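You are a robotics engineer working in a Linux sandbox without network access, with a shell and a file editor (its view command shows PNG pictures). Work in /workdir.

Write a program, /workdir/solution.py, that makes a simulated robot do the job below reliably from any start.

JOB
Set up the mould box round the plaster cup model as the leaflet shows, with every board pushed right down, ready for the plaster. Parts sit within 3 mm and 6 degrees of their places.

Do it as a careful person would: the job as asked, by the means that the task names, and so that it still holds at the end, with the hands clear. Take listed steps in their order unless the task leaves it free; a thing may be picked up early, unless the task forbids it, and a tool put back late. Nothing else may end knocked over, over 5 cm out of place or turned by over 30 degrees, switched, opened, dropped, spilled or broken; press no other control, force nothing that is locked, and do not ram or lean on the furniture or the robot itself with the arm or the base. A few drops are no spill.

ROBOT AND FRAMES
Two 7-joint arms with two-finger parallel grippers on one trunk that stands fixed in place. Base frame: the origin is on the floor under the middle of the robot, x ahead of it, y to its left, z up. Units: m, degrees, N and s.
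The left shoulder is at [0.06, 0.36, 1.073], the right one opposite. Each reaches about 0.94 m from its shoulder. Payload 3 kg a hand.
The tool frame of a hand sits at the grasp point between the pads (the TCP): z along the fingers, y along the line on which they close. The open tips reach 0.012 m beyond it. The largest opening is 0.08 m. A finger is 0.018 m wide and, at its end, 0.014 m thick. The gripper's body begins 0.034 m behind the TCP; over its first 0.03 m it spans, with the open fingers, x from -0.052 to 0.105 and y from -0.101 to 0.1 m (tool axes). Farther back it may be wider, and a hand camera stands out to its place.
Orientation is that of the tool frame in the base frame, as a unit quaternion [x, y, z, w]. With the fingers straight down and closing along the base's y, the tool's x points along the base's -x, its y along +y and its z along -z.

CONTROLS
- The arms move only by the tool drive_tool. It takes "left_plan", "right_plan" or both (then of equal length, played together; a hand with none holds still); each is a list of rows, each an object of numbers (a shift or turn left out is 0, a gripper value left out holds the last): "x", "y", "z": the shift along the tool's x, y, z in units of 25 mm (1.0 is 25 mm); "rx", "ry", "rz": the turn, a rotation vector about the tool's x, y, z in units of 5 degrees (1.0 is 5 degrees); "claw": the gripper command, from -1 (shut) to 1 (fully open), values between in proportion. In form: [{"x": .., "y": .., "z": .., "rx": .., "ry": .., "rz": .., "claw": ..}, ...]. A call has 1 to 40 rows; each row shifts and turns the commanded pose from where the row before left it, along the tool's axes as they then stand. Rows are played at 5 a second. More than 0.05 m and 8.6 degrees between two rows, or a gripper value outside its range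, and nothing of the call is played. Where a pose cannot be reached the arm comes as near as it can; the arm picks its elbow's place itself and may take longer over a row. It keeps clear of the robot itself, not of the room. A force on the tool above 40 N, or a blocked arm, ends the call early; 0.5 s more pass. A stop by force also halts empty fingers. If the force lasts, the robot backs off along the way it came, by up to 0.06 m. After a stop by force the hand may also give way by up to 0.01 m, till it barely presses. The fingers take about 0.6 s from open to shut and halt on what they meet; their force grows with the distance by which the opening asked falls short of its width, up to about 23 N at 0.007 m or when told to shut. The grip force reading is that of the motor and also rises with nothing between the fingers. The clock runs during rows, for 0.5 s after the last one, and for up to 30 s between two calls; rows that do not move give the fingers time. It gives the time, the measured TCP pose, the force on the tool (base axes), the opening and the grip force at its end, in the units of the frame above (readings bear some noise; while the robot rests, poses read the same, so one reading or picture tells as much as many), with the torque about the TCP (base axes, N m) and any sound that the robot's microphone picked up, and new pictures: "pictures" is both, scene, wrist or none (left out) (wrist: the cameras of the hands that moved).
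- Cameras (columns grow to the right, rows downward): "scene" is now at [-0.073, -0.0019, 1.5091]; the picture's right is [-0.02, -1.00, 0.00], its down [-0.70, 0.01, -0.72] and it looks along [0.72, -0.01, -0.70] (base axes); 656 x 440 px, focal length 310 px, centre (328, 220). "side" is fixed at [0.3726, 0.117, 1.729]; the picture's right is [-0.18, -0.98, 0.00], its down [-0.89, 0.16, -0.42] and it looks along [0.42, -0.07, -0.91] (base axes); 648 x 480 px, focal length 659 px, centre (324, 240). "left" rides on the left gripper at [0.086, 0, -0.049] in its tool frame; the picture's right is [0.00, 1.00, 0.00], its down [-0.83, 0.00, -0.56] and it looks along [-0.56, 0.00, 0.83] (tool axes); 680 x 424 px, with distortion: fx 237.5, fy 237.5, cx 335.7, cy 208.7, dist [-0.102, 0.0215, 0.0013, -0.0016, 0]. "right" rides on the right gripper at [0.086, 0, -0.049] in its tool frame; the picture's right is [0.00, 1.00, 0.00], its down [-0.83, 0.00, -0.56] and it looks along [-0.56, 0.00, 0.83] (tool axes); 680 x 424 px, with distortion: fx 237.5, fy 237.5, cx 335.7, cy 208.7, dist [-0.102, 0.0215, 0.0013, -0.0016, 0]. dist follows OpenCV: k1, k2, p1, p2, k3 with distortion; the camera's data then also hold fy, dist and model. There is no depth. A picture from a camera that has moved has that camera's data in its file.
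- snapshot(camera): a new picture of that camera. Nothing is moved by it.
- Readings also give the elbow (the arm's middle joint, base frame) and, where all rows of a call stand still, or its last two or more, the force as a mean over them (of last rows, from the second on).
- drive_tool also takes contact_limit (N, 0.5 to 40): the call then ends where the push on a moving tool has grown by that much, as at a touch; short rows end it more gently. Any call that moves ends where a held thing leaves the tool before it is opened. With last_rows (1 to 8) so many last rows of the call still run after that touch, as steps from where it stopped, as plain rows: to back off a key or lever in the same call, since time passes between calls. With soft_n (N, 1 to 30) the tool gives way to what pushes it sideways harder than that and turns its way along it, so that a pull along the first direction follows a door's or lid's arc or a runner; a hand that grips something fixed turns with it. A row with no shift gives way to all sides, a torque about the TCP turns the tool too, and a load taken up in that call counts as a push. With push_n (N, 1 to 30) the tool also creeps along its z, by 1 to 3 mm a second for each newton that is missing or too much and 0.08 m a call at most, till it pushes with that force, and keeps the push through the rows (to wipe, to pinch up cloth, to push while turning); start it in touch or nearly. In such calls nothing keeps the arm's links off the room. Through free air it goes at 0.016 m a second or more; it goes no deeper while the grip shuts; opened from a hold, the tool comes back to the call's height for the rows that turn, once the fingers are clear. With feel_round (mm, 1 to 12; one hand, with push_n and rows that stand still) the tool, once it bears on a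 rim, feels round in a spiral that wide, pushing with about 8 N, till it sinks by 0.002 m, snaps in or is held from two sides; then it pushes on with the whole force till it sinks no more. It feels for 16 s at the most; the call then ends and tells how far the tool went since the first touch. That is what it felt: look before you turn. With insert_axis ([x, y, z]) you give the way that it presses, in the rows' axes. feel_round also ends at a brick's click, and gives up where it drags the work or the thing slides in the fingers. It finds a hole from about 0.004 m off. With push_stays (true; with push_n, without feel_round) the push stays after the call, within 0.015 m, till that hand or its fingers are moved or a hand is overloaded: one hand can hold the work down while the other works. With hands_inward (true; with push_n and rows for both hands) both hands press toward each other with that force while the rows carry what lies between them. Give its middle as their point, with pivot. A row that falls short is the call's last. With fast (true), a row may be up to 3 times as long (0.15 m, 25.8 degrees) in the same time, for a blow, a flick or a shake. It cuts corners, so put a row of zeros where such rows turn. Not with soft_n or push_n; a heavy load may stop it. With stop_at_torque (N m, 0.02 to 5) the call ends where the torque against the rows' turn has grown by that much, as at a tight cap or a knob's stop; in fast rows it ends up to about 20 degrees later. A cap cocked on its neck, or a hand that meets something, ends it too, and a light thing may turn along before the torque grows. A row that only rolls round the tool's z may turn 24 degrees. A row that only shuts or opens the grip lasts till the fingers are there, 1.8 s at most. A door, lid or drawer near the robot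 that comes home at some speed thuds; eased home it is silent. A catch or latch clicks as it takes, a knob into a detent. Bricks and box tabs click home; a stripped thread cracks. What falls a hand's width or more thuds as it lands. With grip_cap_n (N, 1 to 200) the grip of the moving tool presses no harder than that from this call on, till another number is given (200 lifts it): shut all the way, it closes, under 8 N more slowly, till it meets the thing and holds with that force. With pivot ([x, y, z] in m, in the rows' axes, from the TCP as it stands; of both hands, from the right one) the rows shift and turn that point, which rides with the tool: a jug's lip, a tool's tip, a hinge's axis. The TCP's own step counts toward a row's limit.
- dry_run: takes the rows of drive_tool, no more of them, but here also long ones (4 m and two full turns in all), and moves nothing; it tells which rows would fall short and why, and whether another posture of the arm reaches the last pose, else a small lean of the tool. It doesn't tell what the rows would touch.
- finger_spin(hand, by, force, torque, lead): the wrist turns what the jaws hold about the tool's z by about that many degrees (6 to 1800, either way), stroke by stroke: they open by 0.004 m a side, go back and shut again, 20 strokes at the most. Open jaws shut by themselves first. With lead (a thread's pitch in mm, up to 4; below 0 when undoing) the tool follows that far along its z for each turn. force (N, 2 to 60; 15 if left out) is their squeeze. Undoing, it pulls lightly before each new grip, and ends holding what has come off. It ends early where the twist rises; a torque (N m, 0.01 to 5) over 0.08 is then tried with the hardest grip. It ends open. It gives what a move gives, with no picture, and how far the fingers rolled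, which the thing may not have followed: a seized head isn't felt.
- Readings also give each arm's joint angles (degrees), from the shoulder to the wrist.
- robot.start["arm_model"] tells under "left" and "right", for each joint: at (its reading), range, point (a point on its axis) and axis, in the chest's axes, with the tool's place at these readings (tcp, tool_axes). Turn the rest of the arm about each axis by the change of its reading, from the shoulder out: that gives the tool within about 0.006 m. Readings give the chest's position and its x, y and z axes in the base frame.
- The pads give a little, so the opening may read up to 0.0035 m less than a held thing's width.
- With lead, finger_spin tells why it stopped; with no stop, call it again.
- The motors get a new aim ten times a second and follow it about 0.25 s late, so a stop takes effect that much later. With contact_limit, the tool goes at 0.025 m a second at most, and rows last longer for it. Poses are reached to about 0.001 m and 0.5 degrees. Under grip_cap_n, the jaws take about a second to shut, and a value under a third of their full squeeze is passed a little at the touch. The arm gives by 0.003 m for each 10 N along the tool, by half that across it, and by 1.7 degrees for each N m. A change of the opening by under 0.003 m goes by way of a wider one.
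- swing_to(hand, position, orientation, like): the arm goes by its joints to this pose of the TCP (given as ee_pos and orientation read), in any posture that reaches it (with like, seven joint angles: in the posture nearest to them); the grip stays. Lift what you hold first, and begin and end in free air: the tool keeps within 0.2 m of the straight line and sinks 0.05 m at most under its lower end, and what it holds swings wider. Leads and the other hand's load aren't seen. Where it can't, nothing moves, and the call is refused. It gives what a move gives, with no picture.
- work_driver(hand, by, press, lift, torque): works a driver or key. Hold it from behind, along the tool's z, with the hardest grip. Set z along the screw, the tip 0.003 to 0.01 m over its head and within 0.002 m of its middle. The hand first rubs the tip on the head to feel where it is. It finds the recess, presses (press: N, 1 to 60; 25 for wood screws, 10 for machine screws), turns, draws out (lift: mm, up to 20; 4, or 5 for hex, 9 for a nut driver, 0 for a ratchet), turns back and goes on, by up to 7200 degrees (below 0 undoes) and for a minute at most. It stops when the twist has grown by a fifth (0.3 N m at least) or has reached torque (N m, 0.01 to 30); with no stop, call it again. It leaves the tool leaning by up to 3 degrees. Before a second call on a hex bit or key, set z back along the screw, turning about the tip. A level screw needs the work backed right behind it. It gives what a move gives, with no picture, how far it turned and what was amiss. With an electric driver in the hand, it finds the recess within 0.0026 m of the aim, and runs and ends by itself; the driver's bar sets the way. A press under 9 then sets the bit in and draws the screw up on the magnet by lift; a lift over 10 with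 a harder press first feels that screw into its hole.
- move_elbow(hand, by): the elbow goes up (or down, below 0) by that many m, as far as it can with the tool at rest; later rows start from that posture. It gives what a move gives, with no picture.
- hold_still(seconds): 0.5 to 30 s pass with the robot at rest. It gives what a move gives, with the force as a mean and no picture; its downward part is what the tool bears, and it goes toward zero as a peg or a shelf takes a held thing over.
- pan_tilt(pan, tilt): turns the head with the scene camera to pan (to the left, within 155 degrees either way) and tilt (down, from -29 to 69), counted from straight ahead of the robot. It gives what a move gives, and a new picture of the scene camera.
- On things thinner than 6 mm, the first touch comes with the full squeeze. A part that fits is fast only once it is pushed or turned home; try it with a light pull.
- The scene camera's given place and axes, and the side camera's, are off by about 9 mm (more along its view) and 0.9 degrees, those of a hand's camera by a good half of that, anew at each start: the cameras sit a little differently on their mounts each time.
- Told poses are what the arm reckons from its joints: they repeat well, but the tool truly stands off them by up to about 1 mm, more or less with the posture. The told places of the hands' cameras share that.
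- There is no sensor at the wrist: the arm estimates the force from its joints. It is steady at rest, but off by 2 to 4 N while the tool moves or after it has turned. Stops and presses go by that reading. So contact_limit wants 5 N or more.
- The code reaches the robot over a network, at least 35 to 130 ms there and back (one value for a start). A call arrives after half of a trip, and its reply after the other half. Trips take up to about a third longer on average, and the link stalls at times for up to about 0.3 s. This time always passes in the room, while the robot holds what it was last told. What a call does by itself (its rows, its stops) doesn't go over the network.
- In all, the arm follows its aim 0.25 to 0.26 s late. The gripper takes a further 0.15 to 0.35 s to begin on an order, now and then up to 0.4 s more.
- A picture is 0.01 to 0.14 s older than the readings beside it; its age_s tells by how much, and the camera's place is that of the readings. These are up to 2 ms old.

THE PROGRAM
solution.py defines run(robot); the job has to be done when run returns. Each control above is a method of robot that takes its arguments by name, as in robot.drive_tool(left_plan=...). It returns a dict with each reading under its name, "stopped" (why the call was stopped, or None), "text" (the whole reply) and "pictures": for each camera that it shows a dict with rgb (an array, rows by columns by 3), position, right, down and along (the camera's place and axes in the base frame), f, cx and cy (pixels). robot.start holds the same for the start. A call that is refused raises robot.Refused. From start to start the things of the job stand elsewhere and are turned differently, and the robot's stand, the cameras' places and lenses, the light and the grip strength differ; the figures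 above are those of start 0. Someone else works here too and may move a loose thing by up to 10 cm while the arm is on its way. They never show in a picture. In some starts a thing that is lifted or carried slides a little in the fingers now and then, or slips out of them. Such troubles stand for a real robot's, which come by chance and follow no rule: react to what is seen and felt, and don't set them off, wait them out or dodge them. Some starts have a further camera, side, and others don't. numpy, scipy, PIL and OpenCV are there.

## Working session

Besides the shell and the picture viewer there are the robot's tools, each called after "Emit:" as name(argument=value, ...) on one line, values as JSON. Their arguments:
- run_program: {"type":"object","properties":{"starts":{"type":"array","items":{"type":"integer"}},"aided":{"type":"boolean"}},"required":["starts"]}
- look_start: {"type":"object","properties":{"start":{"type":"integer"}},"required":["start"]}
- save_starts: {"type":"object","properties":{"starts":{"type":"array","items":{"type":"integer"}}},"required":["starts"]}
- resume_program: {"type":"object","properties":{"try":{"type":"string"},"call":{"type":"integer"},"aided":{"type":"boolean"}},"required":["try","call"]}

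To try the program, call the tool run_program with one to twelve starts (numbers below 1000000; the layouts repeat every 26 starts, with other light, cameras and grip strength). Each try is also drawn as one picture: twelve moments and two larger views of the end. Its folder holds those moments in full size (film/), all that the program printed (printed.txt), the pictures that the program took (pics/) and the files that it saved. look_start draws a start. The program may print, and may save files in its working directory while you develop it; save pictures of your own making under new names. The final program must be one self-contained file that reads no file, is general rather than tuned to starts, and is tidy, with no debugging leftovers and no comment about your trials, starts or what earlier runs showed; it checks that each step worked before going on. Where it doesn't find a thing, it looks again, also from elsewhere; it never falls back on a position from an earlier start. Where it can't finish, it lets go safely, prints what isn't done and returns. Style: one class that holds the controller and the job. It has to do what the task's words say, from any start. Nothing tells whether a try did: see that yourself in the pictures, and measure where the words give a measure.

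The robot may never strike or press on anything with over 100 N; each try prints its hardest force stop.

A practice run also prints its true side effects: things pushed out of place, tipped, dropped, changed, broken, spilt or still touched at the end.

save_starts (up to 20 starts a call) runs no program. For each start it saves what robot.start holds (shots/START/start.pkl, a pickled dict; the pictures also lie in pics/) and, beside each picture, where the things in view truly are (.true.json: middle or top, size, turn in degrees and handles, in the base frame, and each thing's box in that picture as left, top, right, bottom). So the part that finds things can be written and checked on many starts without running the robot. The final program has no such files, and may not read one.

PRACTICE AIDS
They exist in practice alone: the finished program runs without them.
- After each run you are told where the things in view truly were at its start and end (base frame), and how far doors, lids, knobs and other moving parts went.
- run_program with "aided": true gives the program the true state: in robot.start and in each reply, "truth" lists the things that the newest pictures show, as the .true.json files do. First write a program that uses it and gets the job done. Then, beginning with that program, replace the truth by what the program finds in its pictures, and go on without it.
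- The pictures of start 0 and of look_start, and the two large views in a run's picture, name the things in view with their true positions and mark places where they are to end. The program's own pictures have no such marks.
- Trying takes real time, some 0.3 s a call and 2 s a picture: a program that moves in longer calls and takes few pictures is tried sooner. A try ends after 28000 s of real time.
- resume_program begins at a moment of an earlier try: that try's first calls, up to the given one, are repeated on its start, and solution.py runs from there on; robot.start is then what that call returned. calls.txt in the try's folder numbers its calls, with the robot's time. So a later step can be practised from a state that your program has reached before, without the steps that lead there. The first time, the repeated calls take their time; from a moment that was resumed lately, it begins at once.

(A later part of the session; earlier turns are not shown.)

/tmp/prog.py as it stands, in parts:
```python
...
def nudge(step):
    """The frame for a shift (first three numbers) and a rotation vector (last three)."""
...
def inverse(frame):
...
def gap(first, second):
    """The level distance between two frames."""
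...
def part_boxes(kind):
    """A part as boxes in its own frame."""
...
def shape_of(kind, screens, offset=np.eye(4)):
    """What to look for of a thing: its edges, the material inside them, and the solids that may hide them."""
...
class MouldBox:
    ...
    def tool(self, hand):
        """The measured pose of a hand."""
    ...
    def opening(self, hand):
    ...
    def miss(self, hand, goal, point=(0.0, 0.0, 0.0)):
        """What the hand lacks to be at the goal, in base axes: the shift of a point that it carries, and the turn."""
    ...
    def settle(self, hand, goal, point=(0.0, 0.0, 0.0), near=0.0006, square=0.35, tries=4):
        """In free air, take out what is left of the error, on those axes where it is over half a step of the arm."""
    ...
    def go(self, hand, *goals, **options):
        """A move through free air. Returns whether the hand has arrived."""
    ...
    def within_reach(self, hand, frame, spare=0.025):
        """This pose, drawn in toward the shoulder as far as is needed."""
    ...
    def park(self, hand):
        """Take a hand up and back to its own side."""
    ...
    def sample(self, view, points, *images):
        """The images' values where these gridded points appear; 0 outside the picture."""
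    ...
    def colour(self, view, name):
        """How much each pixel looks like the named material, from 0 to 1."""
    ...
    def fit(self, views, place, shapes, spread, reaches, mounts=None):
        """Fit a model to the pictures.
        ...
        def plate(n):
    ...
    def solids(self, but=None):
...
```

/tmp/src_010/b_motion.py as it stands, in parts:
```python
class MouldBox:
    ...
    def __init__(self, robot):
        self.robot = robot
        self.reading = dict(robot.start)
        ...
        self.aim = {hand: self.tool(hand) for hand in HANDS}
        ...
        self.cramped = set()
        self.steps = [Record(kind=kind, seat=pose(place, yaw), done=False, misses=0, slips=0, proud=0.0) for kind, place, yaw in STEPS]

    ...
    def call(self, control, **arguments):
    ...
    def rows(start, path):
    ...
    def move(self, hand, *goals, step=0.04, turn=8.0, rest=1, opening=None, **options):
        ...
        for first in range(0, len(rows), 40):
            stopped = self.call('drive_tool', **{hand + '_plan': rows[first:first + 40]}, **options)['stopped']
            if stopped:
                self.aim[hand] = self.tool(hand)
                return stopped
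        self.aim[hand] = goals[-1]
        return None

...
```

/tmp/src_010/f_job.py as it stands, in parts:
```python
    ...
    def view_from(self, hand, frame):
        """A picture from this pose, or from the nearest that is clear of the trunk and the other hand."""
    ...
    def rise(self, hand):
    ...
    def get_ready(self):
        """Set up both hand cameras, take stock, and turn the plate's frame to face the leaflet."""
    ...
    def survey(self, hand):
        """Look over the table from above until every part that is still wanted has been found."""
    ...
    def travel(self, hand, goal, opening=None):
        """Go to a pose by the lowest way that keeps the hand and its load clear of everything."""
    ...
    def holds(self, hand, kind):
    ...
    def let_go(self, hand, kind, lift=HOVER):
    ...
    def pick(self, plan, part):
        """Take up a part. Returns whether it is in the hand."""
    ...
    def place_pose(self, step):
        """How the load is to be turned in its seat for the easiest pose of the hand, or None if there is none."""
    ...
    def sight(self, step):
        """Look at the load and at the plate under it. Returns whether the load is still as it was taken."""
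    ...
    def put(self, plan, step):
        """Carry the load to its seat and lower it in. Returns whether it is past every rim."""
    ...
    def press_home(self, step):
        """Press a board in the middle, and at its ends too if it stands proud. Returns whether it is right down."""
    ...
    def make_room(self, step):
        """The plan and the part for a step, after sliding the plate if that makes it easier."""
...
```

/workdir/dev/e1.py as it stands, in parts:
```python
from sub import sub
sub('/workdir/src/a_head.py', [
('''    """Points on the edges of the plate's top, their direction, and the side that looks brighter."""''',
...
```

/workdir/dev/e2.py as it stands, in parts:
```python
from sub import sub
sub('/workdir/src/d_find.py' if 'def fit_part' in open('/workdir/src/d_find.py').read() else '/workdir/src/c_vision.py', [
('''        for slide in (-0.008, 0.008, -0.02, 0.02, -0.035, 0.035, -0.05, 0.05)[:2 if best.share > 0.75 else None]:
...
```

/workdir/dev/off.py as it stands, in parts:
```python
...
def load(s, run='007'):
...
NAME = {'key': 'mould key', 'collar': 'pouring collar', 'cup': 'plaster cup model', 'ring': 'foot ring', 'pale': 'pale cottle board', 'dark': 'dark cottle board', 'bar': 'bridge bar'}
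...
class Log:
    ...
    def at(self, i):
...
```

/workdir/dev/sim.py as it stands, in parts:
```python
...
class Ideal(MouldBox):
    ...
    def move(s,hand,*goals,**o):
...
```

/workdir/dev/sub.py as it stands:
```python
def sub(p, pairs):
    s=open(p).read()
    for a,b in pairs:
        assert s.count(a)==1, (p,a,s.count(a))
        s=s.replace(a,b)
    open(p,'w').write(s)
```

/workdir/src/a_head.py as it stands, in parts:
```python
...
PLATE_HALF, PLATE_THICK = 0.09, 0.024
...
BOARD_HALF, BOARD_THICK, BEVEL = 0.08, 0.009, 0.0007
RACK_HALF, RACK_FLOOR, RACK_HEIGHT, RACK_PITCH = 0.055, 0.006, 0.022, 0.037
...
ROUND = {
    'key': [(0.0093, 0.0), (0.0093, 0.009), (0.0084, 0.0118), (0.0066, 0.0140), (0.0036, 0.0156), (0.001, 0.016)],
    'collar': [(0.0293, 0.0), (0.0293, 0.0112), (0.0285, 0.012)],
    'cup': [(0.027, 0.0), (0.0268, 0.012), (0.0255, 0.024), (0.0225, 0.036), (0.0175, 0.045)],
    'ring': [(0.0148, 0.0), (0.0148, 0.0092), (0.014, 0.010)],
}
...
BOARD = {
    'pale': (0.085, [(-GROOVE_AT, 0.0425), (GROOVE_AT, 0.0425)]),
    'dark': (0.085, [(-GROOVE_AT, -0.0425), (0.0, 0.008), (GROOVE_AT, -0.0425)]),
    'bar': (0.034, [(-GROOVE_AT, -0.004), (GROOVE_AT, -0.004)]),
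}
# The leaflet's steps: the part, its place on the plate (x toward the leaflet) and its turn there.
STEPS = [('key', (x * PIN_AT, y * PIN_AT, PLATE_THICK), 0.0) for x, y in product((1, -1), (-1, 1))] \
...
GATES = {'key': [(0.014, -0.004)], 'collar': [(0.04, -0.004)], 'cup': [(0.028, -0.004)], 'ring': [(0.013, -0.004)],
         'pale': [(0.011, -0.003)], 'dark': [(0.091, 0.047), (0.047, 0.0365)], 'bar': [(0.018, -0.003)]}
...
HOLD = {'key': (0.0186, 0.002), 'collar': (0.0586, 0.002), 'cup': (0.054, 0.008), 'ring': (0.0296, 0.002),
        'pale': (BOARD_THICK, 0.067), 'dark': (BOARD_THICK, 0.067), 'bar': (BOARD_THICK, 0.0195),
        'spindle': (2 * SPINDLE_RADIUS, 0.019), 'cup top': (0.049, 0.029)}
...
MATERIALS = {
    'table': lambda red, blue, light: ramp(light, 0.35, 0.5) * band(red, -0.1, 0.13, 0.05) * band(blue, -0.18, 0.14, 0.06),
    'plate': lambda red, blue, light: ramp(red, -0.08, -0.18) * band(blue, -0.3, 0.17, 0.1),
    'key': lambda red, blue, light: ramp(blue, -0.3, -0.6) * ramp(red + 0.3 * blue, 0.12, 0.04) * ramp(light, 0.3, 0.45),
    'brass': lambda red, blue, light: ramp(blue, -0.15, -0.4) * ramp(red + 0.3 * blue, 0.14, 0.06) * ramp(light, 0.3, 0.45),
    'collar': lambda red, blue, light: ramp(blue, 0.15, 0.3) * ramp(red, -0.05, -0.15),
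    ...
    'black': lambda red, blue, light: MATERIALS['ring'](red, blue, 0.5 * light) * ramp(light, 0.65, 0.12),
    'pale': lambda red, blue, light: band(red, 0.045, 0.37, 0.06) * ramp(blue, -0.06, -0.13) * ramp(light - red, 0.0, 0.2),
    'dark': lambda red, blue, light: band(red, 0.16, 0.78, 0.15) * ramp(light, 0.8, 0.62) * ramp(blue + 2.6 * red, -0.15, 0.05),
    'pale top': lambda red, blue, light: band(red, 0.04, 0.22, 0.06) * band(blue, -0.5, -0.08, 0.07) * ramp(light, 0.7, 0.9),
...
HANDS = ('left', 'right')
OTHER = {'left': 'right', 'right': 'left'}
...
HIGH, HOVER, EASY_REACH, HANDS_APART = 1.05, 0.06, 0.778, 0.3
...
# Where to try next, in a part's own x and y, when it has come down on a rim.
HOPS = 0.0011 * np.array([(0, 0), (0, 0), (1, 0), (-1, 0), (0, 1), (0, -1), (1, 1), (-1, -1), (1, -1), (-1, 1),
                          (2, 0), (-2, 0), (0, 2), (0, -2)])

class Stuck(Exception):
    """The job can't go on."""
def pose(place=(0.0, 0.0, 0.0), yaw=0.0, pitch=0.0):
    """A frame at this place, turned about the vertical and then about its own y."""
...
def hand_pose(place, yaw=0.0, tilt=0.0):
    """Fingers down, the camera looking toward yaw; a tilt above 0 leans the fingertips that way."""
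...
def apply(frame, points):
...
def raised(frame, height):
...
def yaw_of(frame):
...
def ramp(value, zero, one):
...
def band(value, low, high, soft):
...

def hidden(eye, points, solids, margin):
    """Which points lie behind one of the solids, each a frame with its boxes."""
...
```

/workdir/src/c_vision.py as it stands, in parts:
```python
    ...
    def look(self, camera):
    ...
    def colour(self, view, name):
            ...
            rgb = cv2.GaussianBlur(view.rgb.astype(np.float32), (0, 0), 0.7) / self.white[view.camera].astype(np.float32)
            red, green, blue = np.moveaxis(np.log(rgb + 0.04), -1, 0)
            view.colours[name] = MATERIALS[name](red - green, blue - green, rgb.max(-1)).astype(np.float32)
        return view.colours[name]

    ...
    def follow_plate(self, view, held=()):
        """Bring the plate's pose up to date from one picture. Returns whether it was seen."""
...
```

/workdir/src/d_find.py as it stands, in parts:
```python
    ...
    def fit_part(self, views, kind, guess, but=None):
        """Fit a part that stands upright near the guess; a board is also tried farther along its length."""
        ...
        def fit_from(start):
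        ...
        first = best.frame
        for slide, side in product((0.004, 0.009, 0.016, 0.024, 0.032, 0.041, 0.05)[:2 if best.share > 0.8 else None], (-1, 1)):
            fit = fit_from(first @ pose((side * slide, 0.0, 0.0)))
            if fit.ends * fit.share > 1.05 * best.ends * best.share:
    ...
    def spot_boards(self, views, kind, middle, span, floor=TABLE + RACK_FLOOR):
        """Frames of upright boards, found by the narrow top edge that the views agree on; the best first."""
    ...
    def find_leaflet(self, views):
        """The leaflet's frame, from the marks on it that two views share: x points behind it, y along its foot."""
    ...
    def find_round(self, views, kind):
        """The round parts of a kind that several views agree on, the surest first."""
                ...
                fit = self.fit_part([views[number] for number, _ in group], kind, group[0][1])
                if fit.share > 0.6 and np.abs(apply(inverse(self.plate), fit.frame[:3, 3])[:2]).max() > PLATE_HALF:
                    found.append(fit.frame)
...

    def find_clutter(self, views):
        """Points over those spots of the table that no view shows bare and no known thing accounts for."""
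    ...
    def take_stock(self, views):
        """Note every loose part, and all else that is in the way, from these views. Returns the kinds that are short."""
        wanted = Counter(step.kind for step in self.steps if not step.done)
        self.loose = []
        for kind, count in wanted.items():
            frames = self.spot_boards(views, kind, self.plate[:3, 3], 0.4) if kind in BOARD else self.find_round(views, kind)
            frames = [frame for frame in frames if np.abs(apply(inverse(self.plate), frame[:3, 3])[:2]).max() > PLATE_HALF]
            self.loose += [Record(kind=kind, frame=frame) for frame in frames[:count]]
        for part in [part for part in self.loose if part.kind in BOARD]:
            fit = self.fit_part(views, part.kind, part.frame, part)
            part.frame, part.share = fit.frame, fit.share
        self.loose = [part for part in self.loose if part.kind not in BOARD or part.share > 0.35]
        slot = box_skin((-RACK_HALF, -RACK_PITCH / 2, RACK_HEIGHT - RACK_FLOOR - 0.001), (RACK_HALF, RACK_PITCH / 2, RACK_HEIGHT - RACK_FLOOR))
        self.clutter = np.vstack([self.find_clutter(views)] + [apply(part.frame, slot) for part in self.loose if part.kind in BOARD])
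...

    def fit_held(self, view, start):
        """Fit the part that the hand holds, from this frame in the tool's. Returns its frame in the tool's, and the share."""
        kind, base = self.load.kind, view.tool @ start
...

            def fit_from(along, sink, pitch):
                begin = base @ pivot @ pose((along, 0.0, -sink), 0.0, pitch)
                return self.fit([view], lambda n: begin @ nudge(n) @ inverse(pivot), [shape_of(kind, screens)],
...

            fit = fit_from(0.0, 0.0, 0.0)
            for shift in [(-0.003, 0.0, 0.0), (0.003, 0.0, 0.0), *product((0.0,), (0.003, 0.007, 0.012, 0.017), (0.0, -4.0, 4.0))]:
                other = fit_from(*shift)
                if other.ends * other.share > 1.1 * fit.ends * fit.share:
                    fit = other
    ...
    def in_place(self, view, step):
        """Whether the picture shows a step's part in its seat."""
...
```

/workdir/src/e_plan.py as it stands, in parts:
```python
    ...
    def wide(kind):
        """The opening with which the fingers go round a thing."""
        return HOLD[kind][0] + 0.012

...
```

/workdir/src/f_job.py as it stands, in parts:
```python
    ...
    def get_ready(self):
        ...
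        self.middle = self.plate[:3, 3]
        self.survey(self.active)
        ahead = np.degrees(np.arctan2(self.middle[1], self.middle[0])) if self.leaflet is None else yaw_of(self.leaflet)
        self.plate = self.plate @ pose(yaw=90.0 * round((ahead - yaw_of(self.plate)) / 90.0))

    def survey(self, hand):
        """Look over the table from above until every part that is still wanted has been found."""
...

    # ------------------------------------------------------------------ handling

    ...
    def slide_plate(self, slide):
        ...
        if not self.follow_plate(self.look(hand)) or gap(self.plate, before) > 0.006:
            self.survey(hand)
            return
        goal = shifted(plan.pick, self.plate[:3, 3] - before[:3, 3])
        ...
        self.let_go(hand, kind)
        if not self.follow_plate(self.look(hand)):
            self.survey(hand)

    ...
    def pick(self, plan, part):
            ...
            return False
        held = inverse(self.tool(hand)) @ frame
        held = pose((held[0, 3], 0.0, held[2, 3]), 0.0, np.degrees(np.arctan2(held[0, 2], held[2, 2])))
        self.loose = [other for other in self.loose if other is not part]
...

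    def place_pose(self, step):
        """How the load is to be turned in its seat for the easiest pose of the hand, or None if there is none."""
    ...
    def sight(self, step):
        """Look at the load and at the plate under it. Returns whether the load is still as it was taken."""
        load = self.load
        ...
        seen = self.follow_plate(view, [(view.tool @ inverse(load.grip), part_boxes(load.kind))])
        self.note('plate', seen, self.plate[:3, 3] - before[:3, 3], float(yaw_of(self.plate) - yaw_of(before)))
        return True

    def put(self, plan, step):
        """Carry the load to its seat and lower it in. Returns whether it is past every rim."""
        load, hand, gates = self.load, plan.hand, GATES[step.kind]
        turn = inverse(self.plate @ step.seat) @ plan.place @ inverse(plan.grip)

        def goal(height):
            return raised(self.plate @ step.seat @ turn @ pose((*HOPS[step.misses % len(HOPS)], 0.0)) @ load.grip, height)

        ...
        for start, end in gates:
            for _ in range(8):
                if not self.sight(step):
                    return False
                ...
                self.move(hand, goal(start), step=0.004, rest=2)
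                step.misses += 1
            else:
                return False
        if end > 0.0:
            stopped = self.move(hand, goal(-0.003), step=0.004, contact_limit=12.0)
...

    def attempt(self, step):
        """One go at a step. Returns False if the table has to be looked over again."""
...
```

```bash
cd /workdir; grep -c 'plate False' runs/010_start*/notes.txt | tr '\n' ' '; grep -h 'verified False' runs/010_start*/notes.txt | wc -l; grep -h 'in place' runs/010_start*/notes.txt | tr -d '[]' | awk '{k=$5; g=sqrt($6^2+$7^2); if(g>G[k])G[k]=g; if(!(k in S)||$8<S[k])S[k]=$8; if(!(k in F)||$10<F[k])F[k]=$10} END{for(k in G) print k,G[k],S[k],F[k]}'; cd dev; cat > t29.py <<'E'
from off import *
# lean of the pales as seen while a dark is held
for run,s in [(10,s) for s in (116,117,119,122,123,125,126)]+[(9,108),(9,104),(9,109)]:
    L=Log(run,s); out=[]
    for i,e in enumerate(L.log):
        ld=e['state'].get('load')
        if ld is None or ld.kind!='dark': continue
        m,v=L.at(i)
        if gap(v.tool,m.plate)>0.1: continue
        row=[]
        for st in m.steps:
            if st.kind=='pale' and st.done:
                seat=m.plate@st.seat
                screens=m.solids(st)+[(m.plate,part_boxes('plate')),(v.tool@inverse(m.load.grip),part_boxes('dark'))]
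                f=m.fit([v],lambda n: seat@nudge(np.array([0,0,0,n[0],0,0])),[shape_of('pale',screens)],(0.03,),(6,3,2))
                ts=[t for t in e['truth'] if t['name']==NAME['pale'] and np.linalg.norm(np.array(t['centre'][:2])-seat[:2,3])<0.04]
                row.append('%.0f/%.2f/%d(%s)'%(np.degrees(f.numbers[0]),f.share,f.count,ts[0]['tilt'] if ts else '-'))
        out.append('%d:'%i+','.join(row))
        if len(out)>(17 if s in (125,108) else 5): break
    print(run,s,' '.join(out)); del L
E
python t29.py
```

```text
runs/010_start116/notes.txt:0 runs/010_start117/notes.txt:0 runs/010_start118/notes.txt:0 runs/010_start119/notes.txt:0 runs/010_start120/notes.txt:0 runs/010_start121/notes.txt:0 runs/010_start122/notes.txt:0 runs/010_start123/notes.txt:0 runs/010_start124/notes.txt:0 runs/010_start125/notes.txt:47 runs/010_start126/notes.txt:0 runs/010_start127/notes.txt:0 0
dark 0.0008544 0.6593 0.7826335
key 0.0019105 0.8621 0.88663733
ring 0.00107703 0.7857 0.99302495
cup 0.000806226 0.9792 1.0
pale 0.00130384 0.8476 1.0
bar 0.000608276 1.0000 0.96806926
collar 0.000894427 0.8400 0.6359174
10 116 88:0/0.93/121(0),0/0.91/113(0) 89:-0/0.92/120(0),0/0.86/108(0) 90:-0/0.86/91(0),0/0.87/111(0) 94:-0/0.85/107(0),0/0.86/107(0) 95:-0/0.85/111(0),-0/0.86/108(0) 96:-0/0.81/83(0),0/0.83/106(0)
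10 117 80:-0/0.93/95(0),0/0.86/107(0) 81:-0/0.94/97(0),0/0.85/106(0) 82:-1/0.87/84(0),-0/0.91/104(0) 87:0/0.88/58(0),-0/0.78/64(0) 88:0/0.96/65(0),0/0.98/79(0) 89:-0/0.89/47(0),-0/0.90/79(0)
10 119 90:-0/0.90/93(0),0/0.87/106(0) 91:-1/0.89/92(0),-0/0.93/114(0) 92:-1/0.72/70(0),0/0.86/108(0) 97:0/0.77/53(0),-0/0.78/63(0) 98:-0/0.96/68(0),0/0.99/78(0) 99:-0/0.90/47(0),0/0.92/82(0)
10 122 83:-0/1.00/125(0),-0/0.88/110(0) 84:-0/0.93/116(0),-0/0.91/110(0) 85:-0/0.93/118(0),-0/0.82/84(0) 90:0/0.99/80(0),0/0.92/47(0) 91:-0/0.96/78(0),0/0.91/43(0) 92:-0/0.84/75(0),0/0.91/42(0)
10 123 99:0/0.87/90(0),0/0.84/104(0) 100:-0/0.87/90(0),0/0.90/112(0) 101:-0/0.79/77(0),0/0.78/98(0) 114:1/0.90/63(0),0/0.99/82(0) 115:-0/0.94/68(0),-0/0.99/82(0) 116:0/0.84/43(0),0/0.98/87(0)
10 125 97:0/0.91/93(0),0/0.95/119(0) 98:0/0.95/107(0),0/0.84/106(0) 99:-0/0.95/98(0),-0/0.85/107(0) 100:0/0.89/91(0),0/0.86/108(0) 101:0/0.89/92(0),0/0.87/110(0) 102:-0/0.88/91(0),-0/0.92/116(0) 103:0/0.91/94(0),0/0.91/115(0) 104:0/0.85/88(0),0/0.79/99(0) 105:-1/0.53/56(0),-0/0.75/94(0) 106:1/0.72/73(0),0/0.52/66(0) 110:0/0.59/65(0),0/0.83/104(0) 114:-0/0.87/97(0),0/0.83/106(0) 115:-0/0.90/103(0),-0/0.86/109(0) 116:-0/0.78/82(0),-0/0.87/110(0) 117:2/0.72/76(3),-1/0.18/22(15) 118:0/0.87/88(0),1/0.17/21(15) 119:-0/0.91/94(0),0/0.14/18(16) 120:-2/0.26/27(7),2/0.35/44(8)
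10 126 85:0/0.82/84(0),0/0.78/98(0) 86:-0/0.84/92(0),0/0.87/109(0) 87:-0/0.94/104(0),0/0.93/116(0) 91:-0/0.88/91(0),0/0.90/113(0) 95:-0/0.94/97(0),0/0.92/116(0) 96:0/0.90/99(0),0/0.90/114(0)
9 108 84:-0/0.92/121(0),0/0.83/106(0) 85:-0/0.88/100(0),-0/0.84/107(0) 86:3/0.42/40(9),0/0.26/33(3) 87:1/0.27/26(15),1/0.35/45(2) 88:1/0.18/16(15),-1/0.33/41(5) 89:3/0.18/16(15),1/0.27/35(3) 90:-1/0.24/21(18),-0/0.26/33(2) 91:4/0.32/28(18),0/0.17/22(4) 92:1/0.15/13(22),-1/0.29/36(4) 93:-0/0.23/21(29),1/0.16/21(3) 94:-1/0.38/35(32),-1/0.35/43(5) 95:0/0.13/8(-),-0/0.27/32(1) 96:-2/0.15/13(-),1/0.22/23(4) 97:1/0.25/9(-),0/0.57/51(0) 101:-2/0.42/18(-),-0/1.00/82(0) 102:0/0.03/1(-),0/0.99/80(0) 103:-1/0.03/1(-),1/0.68/60(0) 104:1/0.35/13(-),0/0.23/17(11)
9 104 84:-0/0.85/108(0),0/0.84/108(0) 85:0/0.85/98(0),0/0.89/114(0) 86:-0/0.71/63(0),-0/0.82/75(0) 87:-1/0.82/74(2),-2/0.95/84(2) 88:0/0.87/77(0),0/0.70/63(0) 92:-0/0.90/37(0),-0/0.84/43(0)
9 109 104:0/0.90/117(0),0/0.67/76(0) 105:0/0.83/110(0),-0/0.91/105(0) 106:-1/0.57/54(1),-0/0.58/33(1) 107:-1/0.40/40(0),2/0.67/40(0) 108:-1/0.39/39(1),1/0.44/27(1) 109:-3/0.32/30(1),0/0.55/34(1)
```

```bash
cd /workdir/dev; grep -n "def " ../src/c_vision.py ../src/d_find.py | awk -F'def ' '{printf "%s %s\n", $1, $2}' | cut -c1-70 | tr '\n' ';' | cut -c1-1500; cat sim.py | head -90
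```

```text
../src/c_vision.py:5:     told_camera(picture):;../src/c_vision.py:9:     make_view(self, camera, picture):;../src/c_vision.py:18:     look(self, camera):;../src/c_vision.py:21:     camera_pose(self, view):;../src/c_vision.py:24:     eye(self, view):;../src/c_vision.py:27:     project(self, view, points, camera=None):;../src/c_vision.py:39:     rays(self, view, pixels):;../src/c_vision.py:46:     clear_pixels(self, view, bodies=()):;../src/c_vision.py:60:     grid(middle, half, cell, height):;../src/c_vision.py:66:     sample(self, view, points, *images):;../src/c_vision.py:71:     measure_white(self, view, middle):;../src/c_vision.py:78:     colour(self, view, name):;../src/c_vision.py:88:     find_edges(self, view, edges, solids, reach;../src/c_vision.py:102:         across(image):;../src/c_vision.py:130:     fit(self, views, place, shapes, spread, re;../src/c_vision.py:150:             errors(scaled):;../src/c_vision.py:159:             softened(scaled):;../src/c_vision.py:173:     spot_plate(self, view):;../src/c_vision.py:188:     search_plate(self, view, guess, span, yaws;../src/c_vision.py:216:     fit_plate(self, view, guess, held=()):;../src/c_vision.py:224:     follow_plate(self, view, held=()):;../src/c_vision.py:236:     calibrate(self, views):;../src/c_vision.py:250:         plate(n):;../src/c_vision.py:253:         errors(n):;../src/d_find.py:4:     things(self, but=None):;../src/d_find.py:10:     solids(self, but=None):;../src/d_find.py:13:     spot_round(self,
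# a stand-in robot for catching plain coding errors: ideal moves, ideal vision
from off import *
import copy, random
class Fake:
    class Refused(Exception): pass
    def __init__(s,start):
        s.start=start; s.T={h:rigid(start[h+'_ee_pos'],Rotation.from_quat(start[h+'_orientation']).as_matrix()) for h in HANDS}; s.o={h:.08 for h in HANDS}; s.t=0; s.width=0; s.n=0
    def reply(s,stopped=None):
        r=dict(time=s.t,stopped=stopped,text='')
        for h in HANDS:
            r[h+'_ee_pos']=s.T[h][:3,3].copy(); r[h+'_orientation']=Rotation.from_matrix(s.T[h][:3,:3]).as_quat(); r[h+'_opening']=s.o[h]; r[h+'_ft_force']=[0,0,0]
        return r
    def drive_tool(s,left_plan=None,right_plan=None,**k):
        s.n+=1
        for h,plan in (('left',left_plan),('right',right_plan)):
            assert plan is None or 1<=len(plan)<=40
            for row in plan or []:
                sh=np.array([row.get(a,0) for a in 'xyz'])*.025; rv=np.radians(5*np.array([row.get('r'+a,0) for a in 'xyz']))
                assert np.linalg.norm(sh)<=.05 and np.degrees(np.linalg.norm(rv))<=8.6,(sh,rv)
                s.T[h]=s.T[h]@nudge(np.r_[sh,rv]); s.t+=.2
                if 'claw' in row: s.o[h]=max((row['claw']+1)*.04,s.width if len(plan)==1 else 0)
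        return s.reply()
class Ideal(MouldBox):
    quiet=False
    def note(s,*w):
        if not s.quiet: print('%6.1f'%s.robot.t,*['%.4f'%x if isinstance(x,float) else x for x in w])
    def look(s,h): return Record(tool=s.tool(h),camera=h)
    def locate(s,views,part): return part.frame
    def fit_held(s,view,start): return (start@pose((.004,0,0)) if random.random()<.05 else start),1.0
    def follow_plate(s,*a): return True
    def in_place(s,*a): return True
    def get_ready(s): pass
    def survey(s,h,*a): s.rise(h); s.note('survey')
    def grasp(s,hand,kind,goal):
        s.robot.width=HOLD[kind][0]; r=super().grasp(hand,kind,goal); s.robot.width=0; return r
    def move(s,hand,*goals,**o):
        if o.get('contact_limit')==10.0 and random.random()<.2: goals=(raised(goals[-1],.008),)
        return super().move(hand,*goals,**o)
def make(run,start,i=None):
    L=Log(run,start); i=i or next(i for i,e in enumerate(L.log) if e['state']['loose'])
    m,_=L.at(i); r=Fake(L.start); j=Ideal(r)
    for k in ('mount','white','plate','leaflet','clutter','loose','middle'): setattr(j,k,getattr(m,k))
    return j
if __name__=='__main__':
    random.seed(1); j=make(sys.argv[1],sys.argv[2]); t=time.time(); j.run(); print(j.robot.t,j.robot.n,time.time()-t)
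```

```bash
cd /workdir/dev; cat > e3.py <<'E'
from sub import sub
sub('/workdir/src/a_head.py', [
("'pale': (BOARD_THICK, 0.067), 'dark': (BOARD_THICK, 0.067),", "'pale': (BOARD_THICK, 0.062), 'dark': (BOARD_THICK, 0.062),"),
('''    'pale': lambda red, blue, light: band(red, 0.045, 0.37, 0.06) * ramp(blue, -0.06, -0.13) * ramp(light - red, 0.0, 0.2),
''', '''    'pale': lambda red, blue, light: band(red, 0.045, 0.37, 0.06) * ramp(blue, -0.06, -0.13) * ramp(light - red, 0.0, 0.2),
'''),
('''def hidden(eye, points, solids, margin):''', '''def between_pads(held):
    """A part's frame in the tool's, once the pads have squared it."""
    frame = pose((held[0, 3], 0.0, held[2, 3]), 0.0, np.degrees(np.arctan2(held[0, 2], held[2, 2])))
    return frame if held[1, 1] > 0.0 else frame @ pose(yaw=180.0)


def hidden(eye, points, solids, margin):'''),
])
sub('/workdir/src/b_motion.py', [
('''        self.steps = [Record(kind=kind, seat=pose(place, yaw), done=False, misses=0, slips=0, proud=0.0) for kind, place, yaw in STEPS]''',
 '''        self.steps = [Record(kind=kind, seat=pose(place, yaw), done=False, source=None, tries=0, slips=0, proud=0.0)
                      for kind, place, yaw in STEPS]'''),
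('''            stopped = self.call('drive_tool', **{hand + '_plan': rows[first:first + 40]}, **options)['stopped']
            if stopped:''', '''            try:
                stopped = self.call('drive_tool', **{hand + '_plan': rows[first:first + 40]}, **options)['stopped']
            except self.robot.Refused as refusal:
                stopped = f'refused: {refusal}'
            if stopped:'''),
])
sub('/workdir/src/e_plan.py', [
('''        return HOLD[kind][0] + 0.012''', '''        return HOLD[kind][0] + (0.0095 if kind in BOARD else 0.012)'''),
])
sub('/workdir/src/d_find.py', [
('''        for slide, side in product((0.004, 0.009, 0.016, 0.024, 0.032, 0.041, 0.05)[:2 if best.share > 0.8 else None], (-1, 1)):
''', '''        slides = (0.004, 0.009, 0.016, 0.024, 0.032, 0.041, 0.05)
        for slide, side in product(slides[:2] if best.share > 0.7 else slides * (best.share > 0.3), (-1, 1)):
'''),
('''    def find_clutter(self, views):''', '''    def find_racked(self, views, kind, count):
        """Add so many boards of a kind to the loose parts, as far as they stand upright beside the plate."""
        boards = [part for part in self.loose if part.kind in BOARD]
        guesses = self.spot_boards(views, kind, self.plate[:3, 3], 0.4)
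        if kind == 'pale':
            guesses[count:count] = [part.frame @ pose((0.0, side * RACK_PITCH, 0.0)) for part, side in product(boards, (-1, 1))]
        wanted = len(boards) + count

        def vacant(frame):
            return self.off_plate(frame) and all(gap(frame, part.frame) > 0.1 or abs((inverse(part.frame) @ frame)[1, 3]) > 0.02
                                                 for part in boards)

        for guess in guesses:
            if len(boards) < wanted and vacant(guess):
                fit = self.fit_part(views, kind, guess)
                self.note('racked', kind, fit.frame[:2, 3], fit.share)
                if fit.share > 0.48 and vacant(fit.frame):
                    boards.append(Record(kind=kind, frame=fit.frame, stray=False))
                    self.loose.append(boards[-1])

    def off_plate(self, frame):
        return np.abs(apply(inverse(self.plate), frame[:3, 3])[:2]).max() > PLATE_HALF

    def find_clutter(self, views):'''),
('''                if fit.share > 0.6 and np.abs(apply(inverse(self.plate), fit.frame[:3, 3])[:2]).max() > PLATE_HALF:''',
 '''                if fit.share > 0.6 and self.off_plate(fit.frame):'''),
('''        self.loose = []
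        for kind, count in wanted.items():
            frames = self.spot_boards(views, kind, self.plate[:3, 3], 0.4) if kind in BOARD else self.find_round(views, kind)
            frames = [frame for frame in frames if np.abs(apply(inverse(self.plate), frame[:3, 3])[:2]).max() > PLATE_HALF]
            self.loose += [Record(kind=kind, frame=frame) for frame in frames[:count]]
        for part in [part for part in self.loose if part.kind in BOARD]:
            fit = self.fit_part(views, part.kind, part.frame, part)
            part.frame, part.share = fit.frame, fit.share
        self.loose = [part for part in self.loose if part.kind not in BOARD or part.share > 0.35]
''', '''        self.loose = []
        for kind in filter(wanted.get, ROUND):
            self.loose += [Record(kind=kind, frame=frame, stray=False) for frame in self.find_round(views, kind)[:wanted[kind]]]
        for kind in filter(wanted.get, ('dark', 'bar', 'pale')):
            self.find_racked(views, kind, wanted[kind])
'''),
('''    def fit_held(self, view, start):
        """Fit the part that the hand holds, from this frame in the tool's. Returns its frame in the tool's, and the share."""''',
 '''    def fit_held(self, view, start, slides=()):
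        """Fit the part that the hand holds, from this frame in the tool's and, for a board, from these slides of it.

        Returns its frame in the tool's, and the share of its edges that fit.
        """'''),
('''            for shift in [(-0.003, 0.0, 0.0), (0.003, 0.0, 0.0), *product((0.0,), (0.003, 0.007, 0.012, 0.017), (0.0, -4.0, 4.0))]:
                other = fit_from(*shift)
''', '''            for slide in slides:
                other = fit_from(*slide)
'''),
('''            def fit_from(along, sink, pitch):
                begin = base @ pivot @ pose((along, 0.0, -sink), 0.0, pitch)''', '''            def fit_from(sink, pitch):
                begin = base @ pivot @ pose((0.0, 0.0, -sink), 0.0, pitch)'''),
('fit = fit_from(0.0, 0.0, 0.0)', 'fit = fit_from(0.0, 0.0)'),
])
E
python e3.py; cat > t30.py <<'E'
from off import *
class M(MouldBox):
    def note(s,*w):
        if w[0]=='racked': s.out.append('%s%.2f'%(w[1][0],w[3]))
jobs=[(9,s) for s in range(104,116)]+[(10,s) for s in range(116,128)]
for run,s in jobs[int(sys.argv[1])::2]:
    L=Log(run,s); m,_=L.at(15); m.__class__=M; m.out=[]
    for st in m.steps: st.done=False
    views=[L.at(i)[1] for i in range(10,15)]; t0=time.time()
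    short=m.take_stock(views)
    T=[t for i in range(10,15) for t in L.log[i]['truth']]
    err=[min(np.linalg.norm(np.array(t['centre'][:2])-p.frame[:2,3]) for t in T if t['name']==NAME[p.kind]) for p in m.loose if p.kind in BOARD]
    print(run,s,dict(short),' '.join(m.out),(np.array(err)*1000).round(0),round(time.time()-t0),flush=True); del L
E
(python t30.py 0 > /tmp/a0.txt 2>&1 & sleep 3; python t30.py 1 > /tmp/a1.txt 2>&1; wait); sort /tmp/a0.txt /tmp/a1.txt | cut -c1-150
```

```text
                                                                   ~~~~~~~^~~~~~~~~~~~~~~~~~~~
                                                                   ~~~~~~~^~~~~~~~~~~~~~~~~~~~
    fit = self.fit_part(views, kind, guess)
    fit = self.fit_part(views, kind, guess)
    for slide, side in product(slides[:2] if best.share > 0.7 else slides * (best.share > 0.3), (-1, 1)):
    for slide, side in product(slides[:2] if best.share > 0.7 else slides * (best.share > 0.3), (-1, 1)):
    self.find_racked(views, kind, wanted[kind])
    self.find_racked(views, kind, wanted[kind])
    short=m.take_stock(views)
    short=m.take_stock(views)
    ~~~~~~~~~~~~~~~~^^^^^^^^^^^^^^^^^^^^^^^^^^^
    ~~~~~~~~~~~~~~~~^^^^^^^^^^^^^^^^^^^^^^^^^^^
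  File "/tmp/prog.py", line 806, in fit_part
  File "/tmp/prog.py", line 806, in fit_part
  File "/tmp/prog.py", line 911, in find_racked
  File "/tmp/prog.py", line 911, in find_racked
  File "/tmp/prog.py", line 942, in take_stock
  File "/tmp/prog.py", line 942, in take_stock
  File "/workdir/dev/t30.py", line 10, in <module>
  File "/workdir/dev/t30.py", line 10, in <module>
9 104 {} d0.76 d0.78 b0.94 p0.87 p0.87 [1. 0. 1. 1. 1.] 12
9 105 {} d0.71 d0.74 b0.92 p0.85 p0.85 [1. 1. 1. 1. 1.] 13
9 106 {} d0.73 d0.70 b0.88 p0.84 p0.82 [1. 1. 1. 0. 1.] 13
9 108 {} d0.79 d0.73 b0.93 p0.88 p0.83 [1. 1. 1. 2. 2.] 12
9 110 {} d0.73 d0.78 b0.89 p0.90 p0.83 [1. 1. 1. 1. 2.] 9
Traceback (most recent call last):
Traceback (most recent call last):
TypeError: can't multiply sequence by non-int of type 'numpy.bool'
TypeError: can't multiply sequence by non-int of type 'numpy.bool'
```

```bash
cd /workdir/dev; cat > e4.py <<'E'
from sub import sub
sub('/workdir/src/d_find.py', [
('''        slides = (0.004, 0.009, 0.016, 0.024, 0.032, 0.041, 0.05)
        for slide, side in product(slides[:2] if best.share > 0.7 else slides * (best.share > 0.3), (-1, 1)):
''', '''        slides = (0.004, 0.009) if but else (0.012, 0.025, 0.04) if 0.3 < best.share < 0.68 else ()
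        for slide, side in product(slides, (-1, 1)):
'''),
])
E
python e4.py; (python t30.py 0 > /tmp/a0.txt 2>&1 & sleep 3; python t30.py 1 > /tmp/a1.txt 2>&1; wait); sort /tmp/a0.txt /tmp/a1.txt | cut -c1-150
```

```text
10 116 {} d0.75 d0.66 b0.85 p0.88 p0.82 [0. 0. 1. 0. 0.] 7
10 117 {} d0.63 d0.61 b0.86 p0.86 p0.82 [1. 1. 0. 0. 0.] 8
10 118 {} d0.72 d0.71 b0.89 p0.83 p0.82 [1. 0. 0. 1. 1.] 5
10 119 {} d0.81 d0.70 b0.82 p0.86 p0.88 [1. 1. 0. 1. 1.] 5
10 120 {} d0.56 d0.66 b0.88 p0.80 p0.79 [2. 2. 1. 1. 1.] 8
10 121 {} d0.74 d0.73 b0.88 p0.88 p0.86 [1. 1. 1. 2. 1.] 6
10 122 {} d0.81 d0.76 b0.86 p0.87 p0.88 [0. 0. 0. 0. 0.] 5
10 123 {} d0.76 d0.75 b0.87 p0.89 p0.88 [2. 1. 1. 1. 1.] 5
10 124 {} d0.70 d0.69 b0.86 p0.86 p0.88 [1. 1. 0. 1. 0.] 7
10 125 {} d0.68 d0.65 b0.87 p0.87 p0.83 [0. 1. 1. 0. 1.] 9
10 126 {} d0.70 d0.72 b0.90 p0.80 p0.81 [1. 0. 1. 1. 0.] 7
10 127 {} d0.70 d0.64 b0.89 p0.12 p0.09 p0.85 p0.86 [3. 3. 2. 3. 3.] 10
9 104 {} d0.76 d0.78 b0.94 p0.87 p0.87 [1. 0. 1. 1. 1.] 5
9 105 {} d0.71 d0.74 b0.92 p0.85 p0.85 [1. 1. 1. 1. 1.] 5
9 106 {} d0.73 d0.70 b0.88 p0.84 p0.82 [1. 1. 1. 0. 1.] 5
9 107 {} d0.75 d0.66 b0.91 p0.89 p0.86 [1. 1. 0. 1. 0.] 7
9 108 {} d0.79 d0.73 b0.93 p0.88 p0.83 [1. 1. 1. 2. 2.] 5
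9 109 {} d0.71 d0.79 b0.90 p0.88 p0.90 [1. 1. 1. 1. 1.] 5
9 110 {} d0.73 d0.78 b0.89 p0.90 p0.83 [1. 1. 1. 1. 2.] 5
9 111 {} d0.71 d0.74 b0.92 p0.81 p0.82 [1. 1. 1. 0. 0.] 5
9 112 {} d0.64 d0.74 b0.90 p0.85 p0.86 [1. 1. 1. 1. 1.] 7
9 113 {} d0.70 d0.69 b0.89 p0.80 p0.76 [1. 0. 1. 1. 1.] 5
9 114 {} d0.83 d0.76 b0.83 p0.84 p0.84 [3. 2. 2. 2. 2.] 5
9 115 {} d0.68 d0.70 b0.89 p0.79 p0.80 [1. 1. 1. 1. 1.] 5
```

```bash
cd /workdir/dev; cat > t31.py <<'E'
from off import *
for run,s in ((10,127),(9,110),(9,112),(9,106)):
  L=Log(run,s)
  for i in (13,14):
    m,v=L.at(i); mm,_=L.at(16)
    for t in L.log[i]['truth']:
        if t['name']==NAME['pale']:
            f=pose((*t['centre'][:2],0.746),t['yaw'])
            pts=apply(f,[(x,0,0.085) for x in np.linspace(-0.05,0.05,20)])
            rgb,a,b=m.sample(v,pts[None],v.rgb,m.colour(v,'pale'),m.colour(v,'pale top'))
            print(s,i,m.white['left'].round(),np.median(rgb[0],0),a.mean().round(2),b.mean().round(2))
E
python t31.py
```

```text
127 13 [255. 238. 211.] [255.  220.5 150. ] 0.7 0.73
127 13 [255. 238. 211.] [255.  225.  153.5] 0.65 0.7
127 14 [255. 238. 211.] [255.  244.  168.5] 0.0 0.0
127 14 [255. 238. 211.] [255.  244.5 169. ] 0.0 0.01
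110 13 [230. 211. 194.] [252.5 206.  151. ] 1.0 1.0
110 13 [230. 211. 194.] [251.  202.5 147. ] 1.0 1.0
110 14 [230. 211. 194.] [254. 215. 157.] 0.77 0.82
110 14 [230. 211. 194.] [254.  219.  161.5] 0.59 0.67
112 13 [226. 215. 198.] [220.5 181.5 126.5] 1.0 1.0
112 13 [226. 215. 198.] [226.5 187.  131.5] 1.0 1.0
112 14 [226. 215. 198.] [233.  192.5 136.5] 1.0 1.0
112 14 [226. 215. 198.] [240.  198.5 142. ] 1.0 1.0
106 13 [227. 217. 203.] [204.  168.5 117.5] 1.0 0.97
106 13 [227. 217. 203.] [206.  170.5 121. ] 1.0 0.98
106 14 [227. 217. 203.] [238.5 199.5 145.5] 1.0 1.0
106 14 [227. 217. 203.] [246.  209.  156.5] 0.99 1.0
```

```bash
cd /workdir/dev; cat > e5.py <<'E'
from sub import sub
sub('/workdir/src/c_vision.py', [
('''            red, green, blue = np.moveaxis(np.log(rgb + 0.04), -1, 0)
            view.colours[name] = MATERIALS[name](red - green, blue - green, rgb.max(-1)).astype(np.float32)
''', '''            red, _, blue = np.moveaxis(np.log((rgb + 0.04) / (rgb[..., 1:2] + 0.04)), -1, 0)
            # Where the red channel is at its limit, a warm colour is redder than it reads.
            red += ramp(view.rgb[..., 0], 245.0, 253.0) * np.maximum(np.minimum(-0.6 * blue, 0.13) - red, 0.0)
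            view.colours[name] = MATERIALS[name](red, blue, rgb.max(-1)).astype(np.float32)
'''),
])
sub('/workdir/src/d_find.py', [("fit.share > 0.48 and vacant", "fit.share > 0.45 and vacant")])
E
python e5.py; python t31.py | head -8
cat > e6.py <<'E'
from sub import sub
s=open('/workdir/src/f_job.py').read()
def between(a,b): 
    i=s.index(a); return s[i:s.index(b,i)]
sub('/workdir/src/f_job.py', [
(between('    def survey(self, hand):', '    # ------------------------------------------------------------------ handling'),
'''    def survey(self):
        """Look over the table from above, with either hand, until every part that is still wanted has been found."""
        views = []
        for hand, scale, yaw in ((self.active, 1.0, 0), (OTHER[self.active], 0.8, -30), (OTHER[self.active], 1.5, 40)):
            self.rise(hand)
            side = np.sign(self.shoulder[hand][1])
            for x, y in ((-0.10, 0.17), (-0.27, 0.08), (-0.27, -0.10), (-0.10, -0.19), (-0.02, 0.0)):
                spot = self.middle + (scale * x, scale * y * side, 0.0)
                views.append(self.view_from(hand, hand_pose((*spot[:2], HIGH - 0.01), side * yaw, -8)))
            self.check_boards(views[-5:])
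            if self.leaflet is None:
                self.leaflet = self.find_leaflet(views[-5:])
            short = self.take_stock(views)
            self.note('survey', dict(short), self.plate[:2, 3])
            if not short:
                return

    def check_boards(self, views):
        """Follow the plate, and reopen the step of any board that no longer stands in its seat and isn't held by others."""
        standing = [step for step in self.steps if step.done and step.kind in BOARD]
        if not self.follow_plate(views[-1]):
            for step in standing:
                step.done = False
            self.follow_plate(views[-1])
            for step in standing:
                step.done = True
        for step in standing:
            if step.kind == standing[-1].kind and not any(self.in_place(view, step) for view in views[::-1]):
                step.done = False

'''),
('        self.survey(self.active)\n        ahead', '        self.survey()\n        ahead'),
('''0.006:
            self.survey(hand)''', '''0.006:
            self.survey()'''),
('''        if not self.follow_plate(self.look(hand)):
            self.survey(hand)''', '''        if not self.follow_plate(self.look(hand)):
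            self.survey()'''),
(between('        held = inverse(self.tool(hand)) @ frame\n', '    def place_pose(self, step):'),
'''        held = between_pads(inverse(self.tool(hand)) @ frame)
        self.loose = [other for other in self.loose if other is not part]
        self.load = Record(kind=kind, hand=hand, grip=inverse(held), source=self.tool(hand) @ held)
        self.load.mark, self.load.share = self.fit_held(self.look(hand), held)
        self.note('taken', self.load.mark[:3, 3] - held[:3, 3], self.load.share)
        return not self.move(hand, raised(self.aim[hand], 0.03), step=0.012)

    def unslipped(self, view, step):
        """Whether the load sits in the fingers as it did when it was taken; if not, its new grip is noted."""
        load = self.load
        if not self.holds(load.hand, load.kind):
            self.note('LOST', self.opening(load.hand))
            return False
        frame, share = self.fit_held(view, load.mark, product((0.004, 0.008, 0.013, 0.018), (0.0, -4.0, 4.0)))
        points = [(side * BOARD_HALF * (load.kind in BOARD), 0.0, 0.0) for side in (-1, 1)]
        slip = min(np.abs(apply(before @ frame, points) - points)[:, ::2].max() for before in (inverse(load.mark), load.grip))
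        self.note('held', float(slip), float(share), self.opening(load.hand))
        leeway = 1.0 + 0.3 * step.slips
        if slip < leeway * 0.0027 and share * leeway ** 2 > 0.4 * load.share:
            return True
        step.slips += 1
        if load.kind in BOARD and share > 0.7:
            load.grip = inverse(between_pads(frame))
        return False

    def set_down(self, frame):
        """Stand the load at this frame, on the table or in its slot of the rack, and let go of it."""
        load, hand = self.load, self.load.hand
        over = self.within_reach(hand, raised(frame @ load.grip, 0.04), 0.003)
        if self.opening(hand) > 0.004 and self.travel(hand, over):
            for aside in (0.0, 0.0015, -0.0015, 0.003, -0.003):
                goal = frame @ pose((0.0, aside, 0.0)) @ load.grip
                self.go(hand, raised(goal, 0.03), step=0.008, rest=2)
                self.settle(hand, raised(goal, 0.03))
                self.move(hand, raised(goal, -0.004), step=0.003, contact_limit=7.0)
                self.note('set down', self.miss(hand, goal)[0])
                if load.kind in ROUND or self.miss(hand, goal)[0][2] > -0.01 or not self.holds(hand, load.kind):
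                    break
        self.let_go(hand, load.kind)

'''),
('''        """Look at the load and at the plate under it. Returns whether the load is still as it was taken."""''',
 '''        """Look at the load and at the plate under it. Returns whether both are as they should be."""'''),
('''float(yaw_of(self.plate) - yaw_of(before)))
        return True
''', '''float(yaw_of(self.plate) - yaw_of(before)))
        return seen
'''),
('''        load, hand, gates = self.load, plan.hand, GATES[step.kind]
''', '''        load, hand, gates = self.load, plan.hand, GATES[step.kind]
        step.misses = 0
'''),
('''pose((*HOPS[step.misses % len(HOPS)], 0.0))''', '''pose((*HOPS[step.misses], 0.0))'''),
('''            for _ in range(8):
                if not self.sight(step):''', '''            while True:
                if not self.sight(step):'''),
('''                step.misses += 1
            else:
                return False
''', '''                step.misses += 1
                if step.misses == len(HOPS):
                    return False
'''),
(s[s.index('    def attempt(self, step):'):],
'''    def seated(self, step):
        """Whether the hand that has just left a part sees it in its seat, from where it is or from higher up."""
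        hand = self.active
        for lift in (0.0, 0.04, 0.04):
            if lift:
                self.go(hand, self.within_reach(hand, raised(self.aim[hand], lift), 0.004), rest=2)
            view = self.look(hand)
            if self.follow_plate(view) and self.in_place(view, step):
                return True
        return False

    def attempt(self, step):
        """One go at a step. Returns whether it has worked."""
        plan, part = self.make_room(step)
        self.note('STEP', step.kind, plan and (plan.hand, float(plan.cost), plan.grip[:3, 3], float(np.degrees(np.arcsin(plan.grip[0, 2])))))
        if plan is None:
            return False
        lifted = self.pick(plan, part)
        if self.load is None:
            return False
        step.source = self.load.source
        if not (lifted and self.put(plan, step)):
            self.set_down(step.source)
            return False
        hand = plan.hand
        step.proud = max(0.0, (self.tool(hand) @ inverse(self.load.grip))[2, 3] - (self.plate @ step.seat)[2, 3])
        self.let_go(hand, step.kind)
        step.done = True
        step.done = self.seated(step) and (step.kind in ROUND or self.press_home(step) and self.seated(step))
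        self.note('verified', step.done)
        return step.done

    def run(self):
        try:
            self.get_ready()
            while step := next((step for step in self.steps if not step.done), None):
                found = any(part.kind == step.kind for part in self.loose)
                step.tries += 1 if found else 3
                if step.tries > 9:
                    raise Stuck(f'the {NAMES[step.kind]} could not be ' + ('put in place' if found else 'found'))
                if not (found and self.attempt(step)):
                    self.survey()
        except Stuck as trouble:
            print(f'Not finished: {trouble}. Not in place:', ', '.join(NAMES[step.kind] for step in self.steps if not step.done))
        for hand in HANDS:
            self.park(hand)
'''),
])
sub('/workdir/src/a_head.py', [
('''HOPS = 0.0011 * np.array([(0, 0), (0, 0), (1, 0), (-1, 0), (0, 1), (0, -1), (1, 1), (-1, -1), (1, -1), (-1, 1),
                          (2, 0), (-2, 0), (0, 2), (0, -2)])''', '''HOPS = 0.0011 * np.array([(0, 0), (0, 0), (1, 0), (-1, 0), (0, 1), (0, -1), (2, 0), (-2, 0)])'''),
('''# The leaflet's steps:''', '''NAMES = {'key': 'mould key', 'collar': 'pouring collar', 'cup': 'cup model', 'ring': 'foot ring',
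         'pale': 'pale board', 'dark': 'dark board', 'bar': 'bridge bar'}
# The leaflet's steps:'''),
])
E
python e6.py; sed -i "s/def fit_held(s,view,start): return/def fit_held(s,view,start,*a): return/; s/def survey(s,h,\*a): s.rise(h); s.note('survey')/def survey(s):\n        s.rise(s.active); s.note('survey')\n        for st in s.steps:\n            if not st.done and st.source is not None and not any(gap(p.frame,st.source)<.01 for p in s.loose): s.loose.append(Record(kind=st.kind,frame=st.source,stray=False))/" sim.py; python sim.py 10 125 | grep 'STEP\|Not\|set down\|^[0-9]' | cut -c1-120
```

```text
127 13 [255. 238. 211.] [255.  220.5 150. ] 1.0 0.99
127 13 [255. 238. 211.] [255.  225.  153.5] 1.0 1.0
127 14 [255. 238. 211.] [255.  244.  168.5] 1.0 1.0
127 14 [255. 238. 211.] [255.  244.5 169. ] 1.0 1.0
110 13 [230. 211. 194.] [252.5 206.  151. ] 1.0 1.0
110 13 [230. 211. 194.] [251.  202.5 147. ] 1.0 1.0
110 14 [230. 211. 194.] [254. 215. 157.] 1.0 1.0
110 14 [230. 211. 194.] [254.  219.  161.5] 1.0 1.0
   8.6 STEP key ('left', 0.805684400449574, array([-0.0004,  0.    ,  0.0154]), 9.999999999999995)
  21.2 STEP key ('left', 0.848605783490243, array([-0.0004,  0.    ,  0.0154]), 9.999999999999995)
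  34.4 STEP key ('left', 0.036300674234694935, array([-0.   ,  0.   ,  0.014]), 7.016709298534876e-15)
  50.2 set down [-0.    -0.     0.004]
  53.2 STEP key ('left', 0.036300674234694935, array([-0.   ,  0.   ,  0.014]), 7.016709298534876e-15)
  68.6 STEP key ('left', 0.9264695513711495, array([-0.0004,  0.    ,  0.0154]), 9.999999999999995)
  88.0 set down [-0.     0.     0.004]
  90.8 STEP key ('left', 0.9264695513711495, array([-0.0004,  0.    ,  0.0154]), 9.999999999999995)
 103.6 STEP collar ('left', 0.2599404743075085, array([-0.   ,  0.   ,  0.014]), 7.016709298534876e-15)
 118.2 set down [0.    0.    0.004]
 121.4 STEP collar ('left', 0.2599404743075085, array([-0.   ,  0.   ,  0.014]), 7.016709298534876e-15)
 135.6 STEP cup ('left', 0.021822827155462157, array([-0.  ,  0.  ,  0.02]), 7.016709298534876e-15)
 155.4 STEP ring ('left', 0.3392472851078381, array([-0.   ,  0.   ,  0.014]), 7.016709298534876e-15)
 174.6 STEP pale ('right', 2.1712612445857333, array([-0.   ,  0.   ,  0.074]), 7.016709298534876e-15)
 199.8 STEP pale ('right', 2.229069015538136, array([-0.   ,  0.   ,  0.074]), 7.016709298534876e-15)
 219.0 STEP dark ('right', 0.25841896573830836, array([-0.009,  0.   ,  0.074]), 7.016709298534876e-15)
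 245.8 STEP dark ('right', 0.26867283672663145, array([-0.009,  0.   ,  0.074]), 7.016709298534876e-15)
 268.8 set down [-0.    -0.     0.004]
 271.6 STEP dark ('right', 0.2686728367266315, array([-0.009,  0.   ,  0.074]), 7.016709298534876e-15)
 302.6 STEP bar ('right', 0.8870442294949774, array([0.0176, 0.    , 0.0329]), 9.999999999999995)
327.59999999998996 255 2.198686361312866
```

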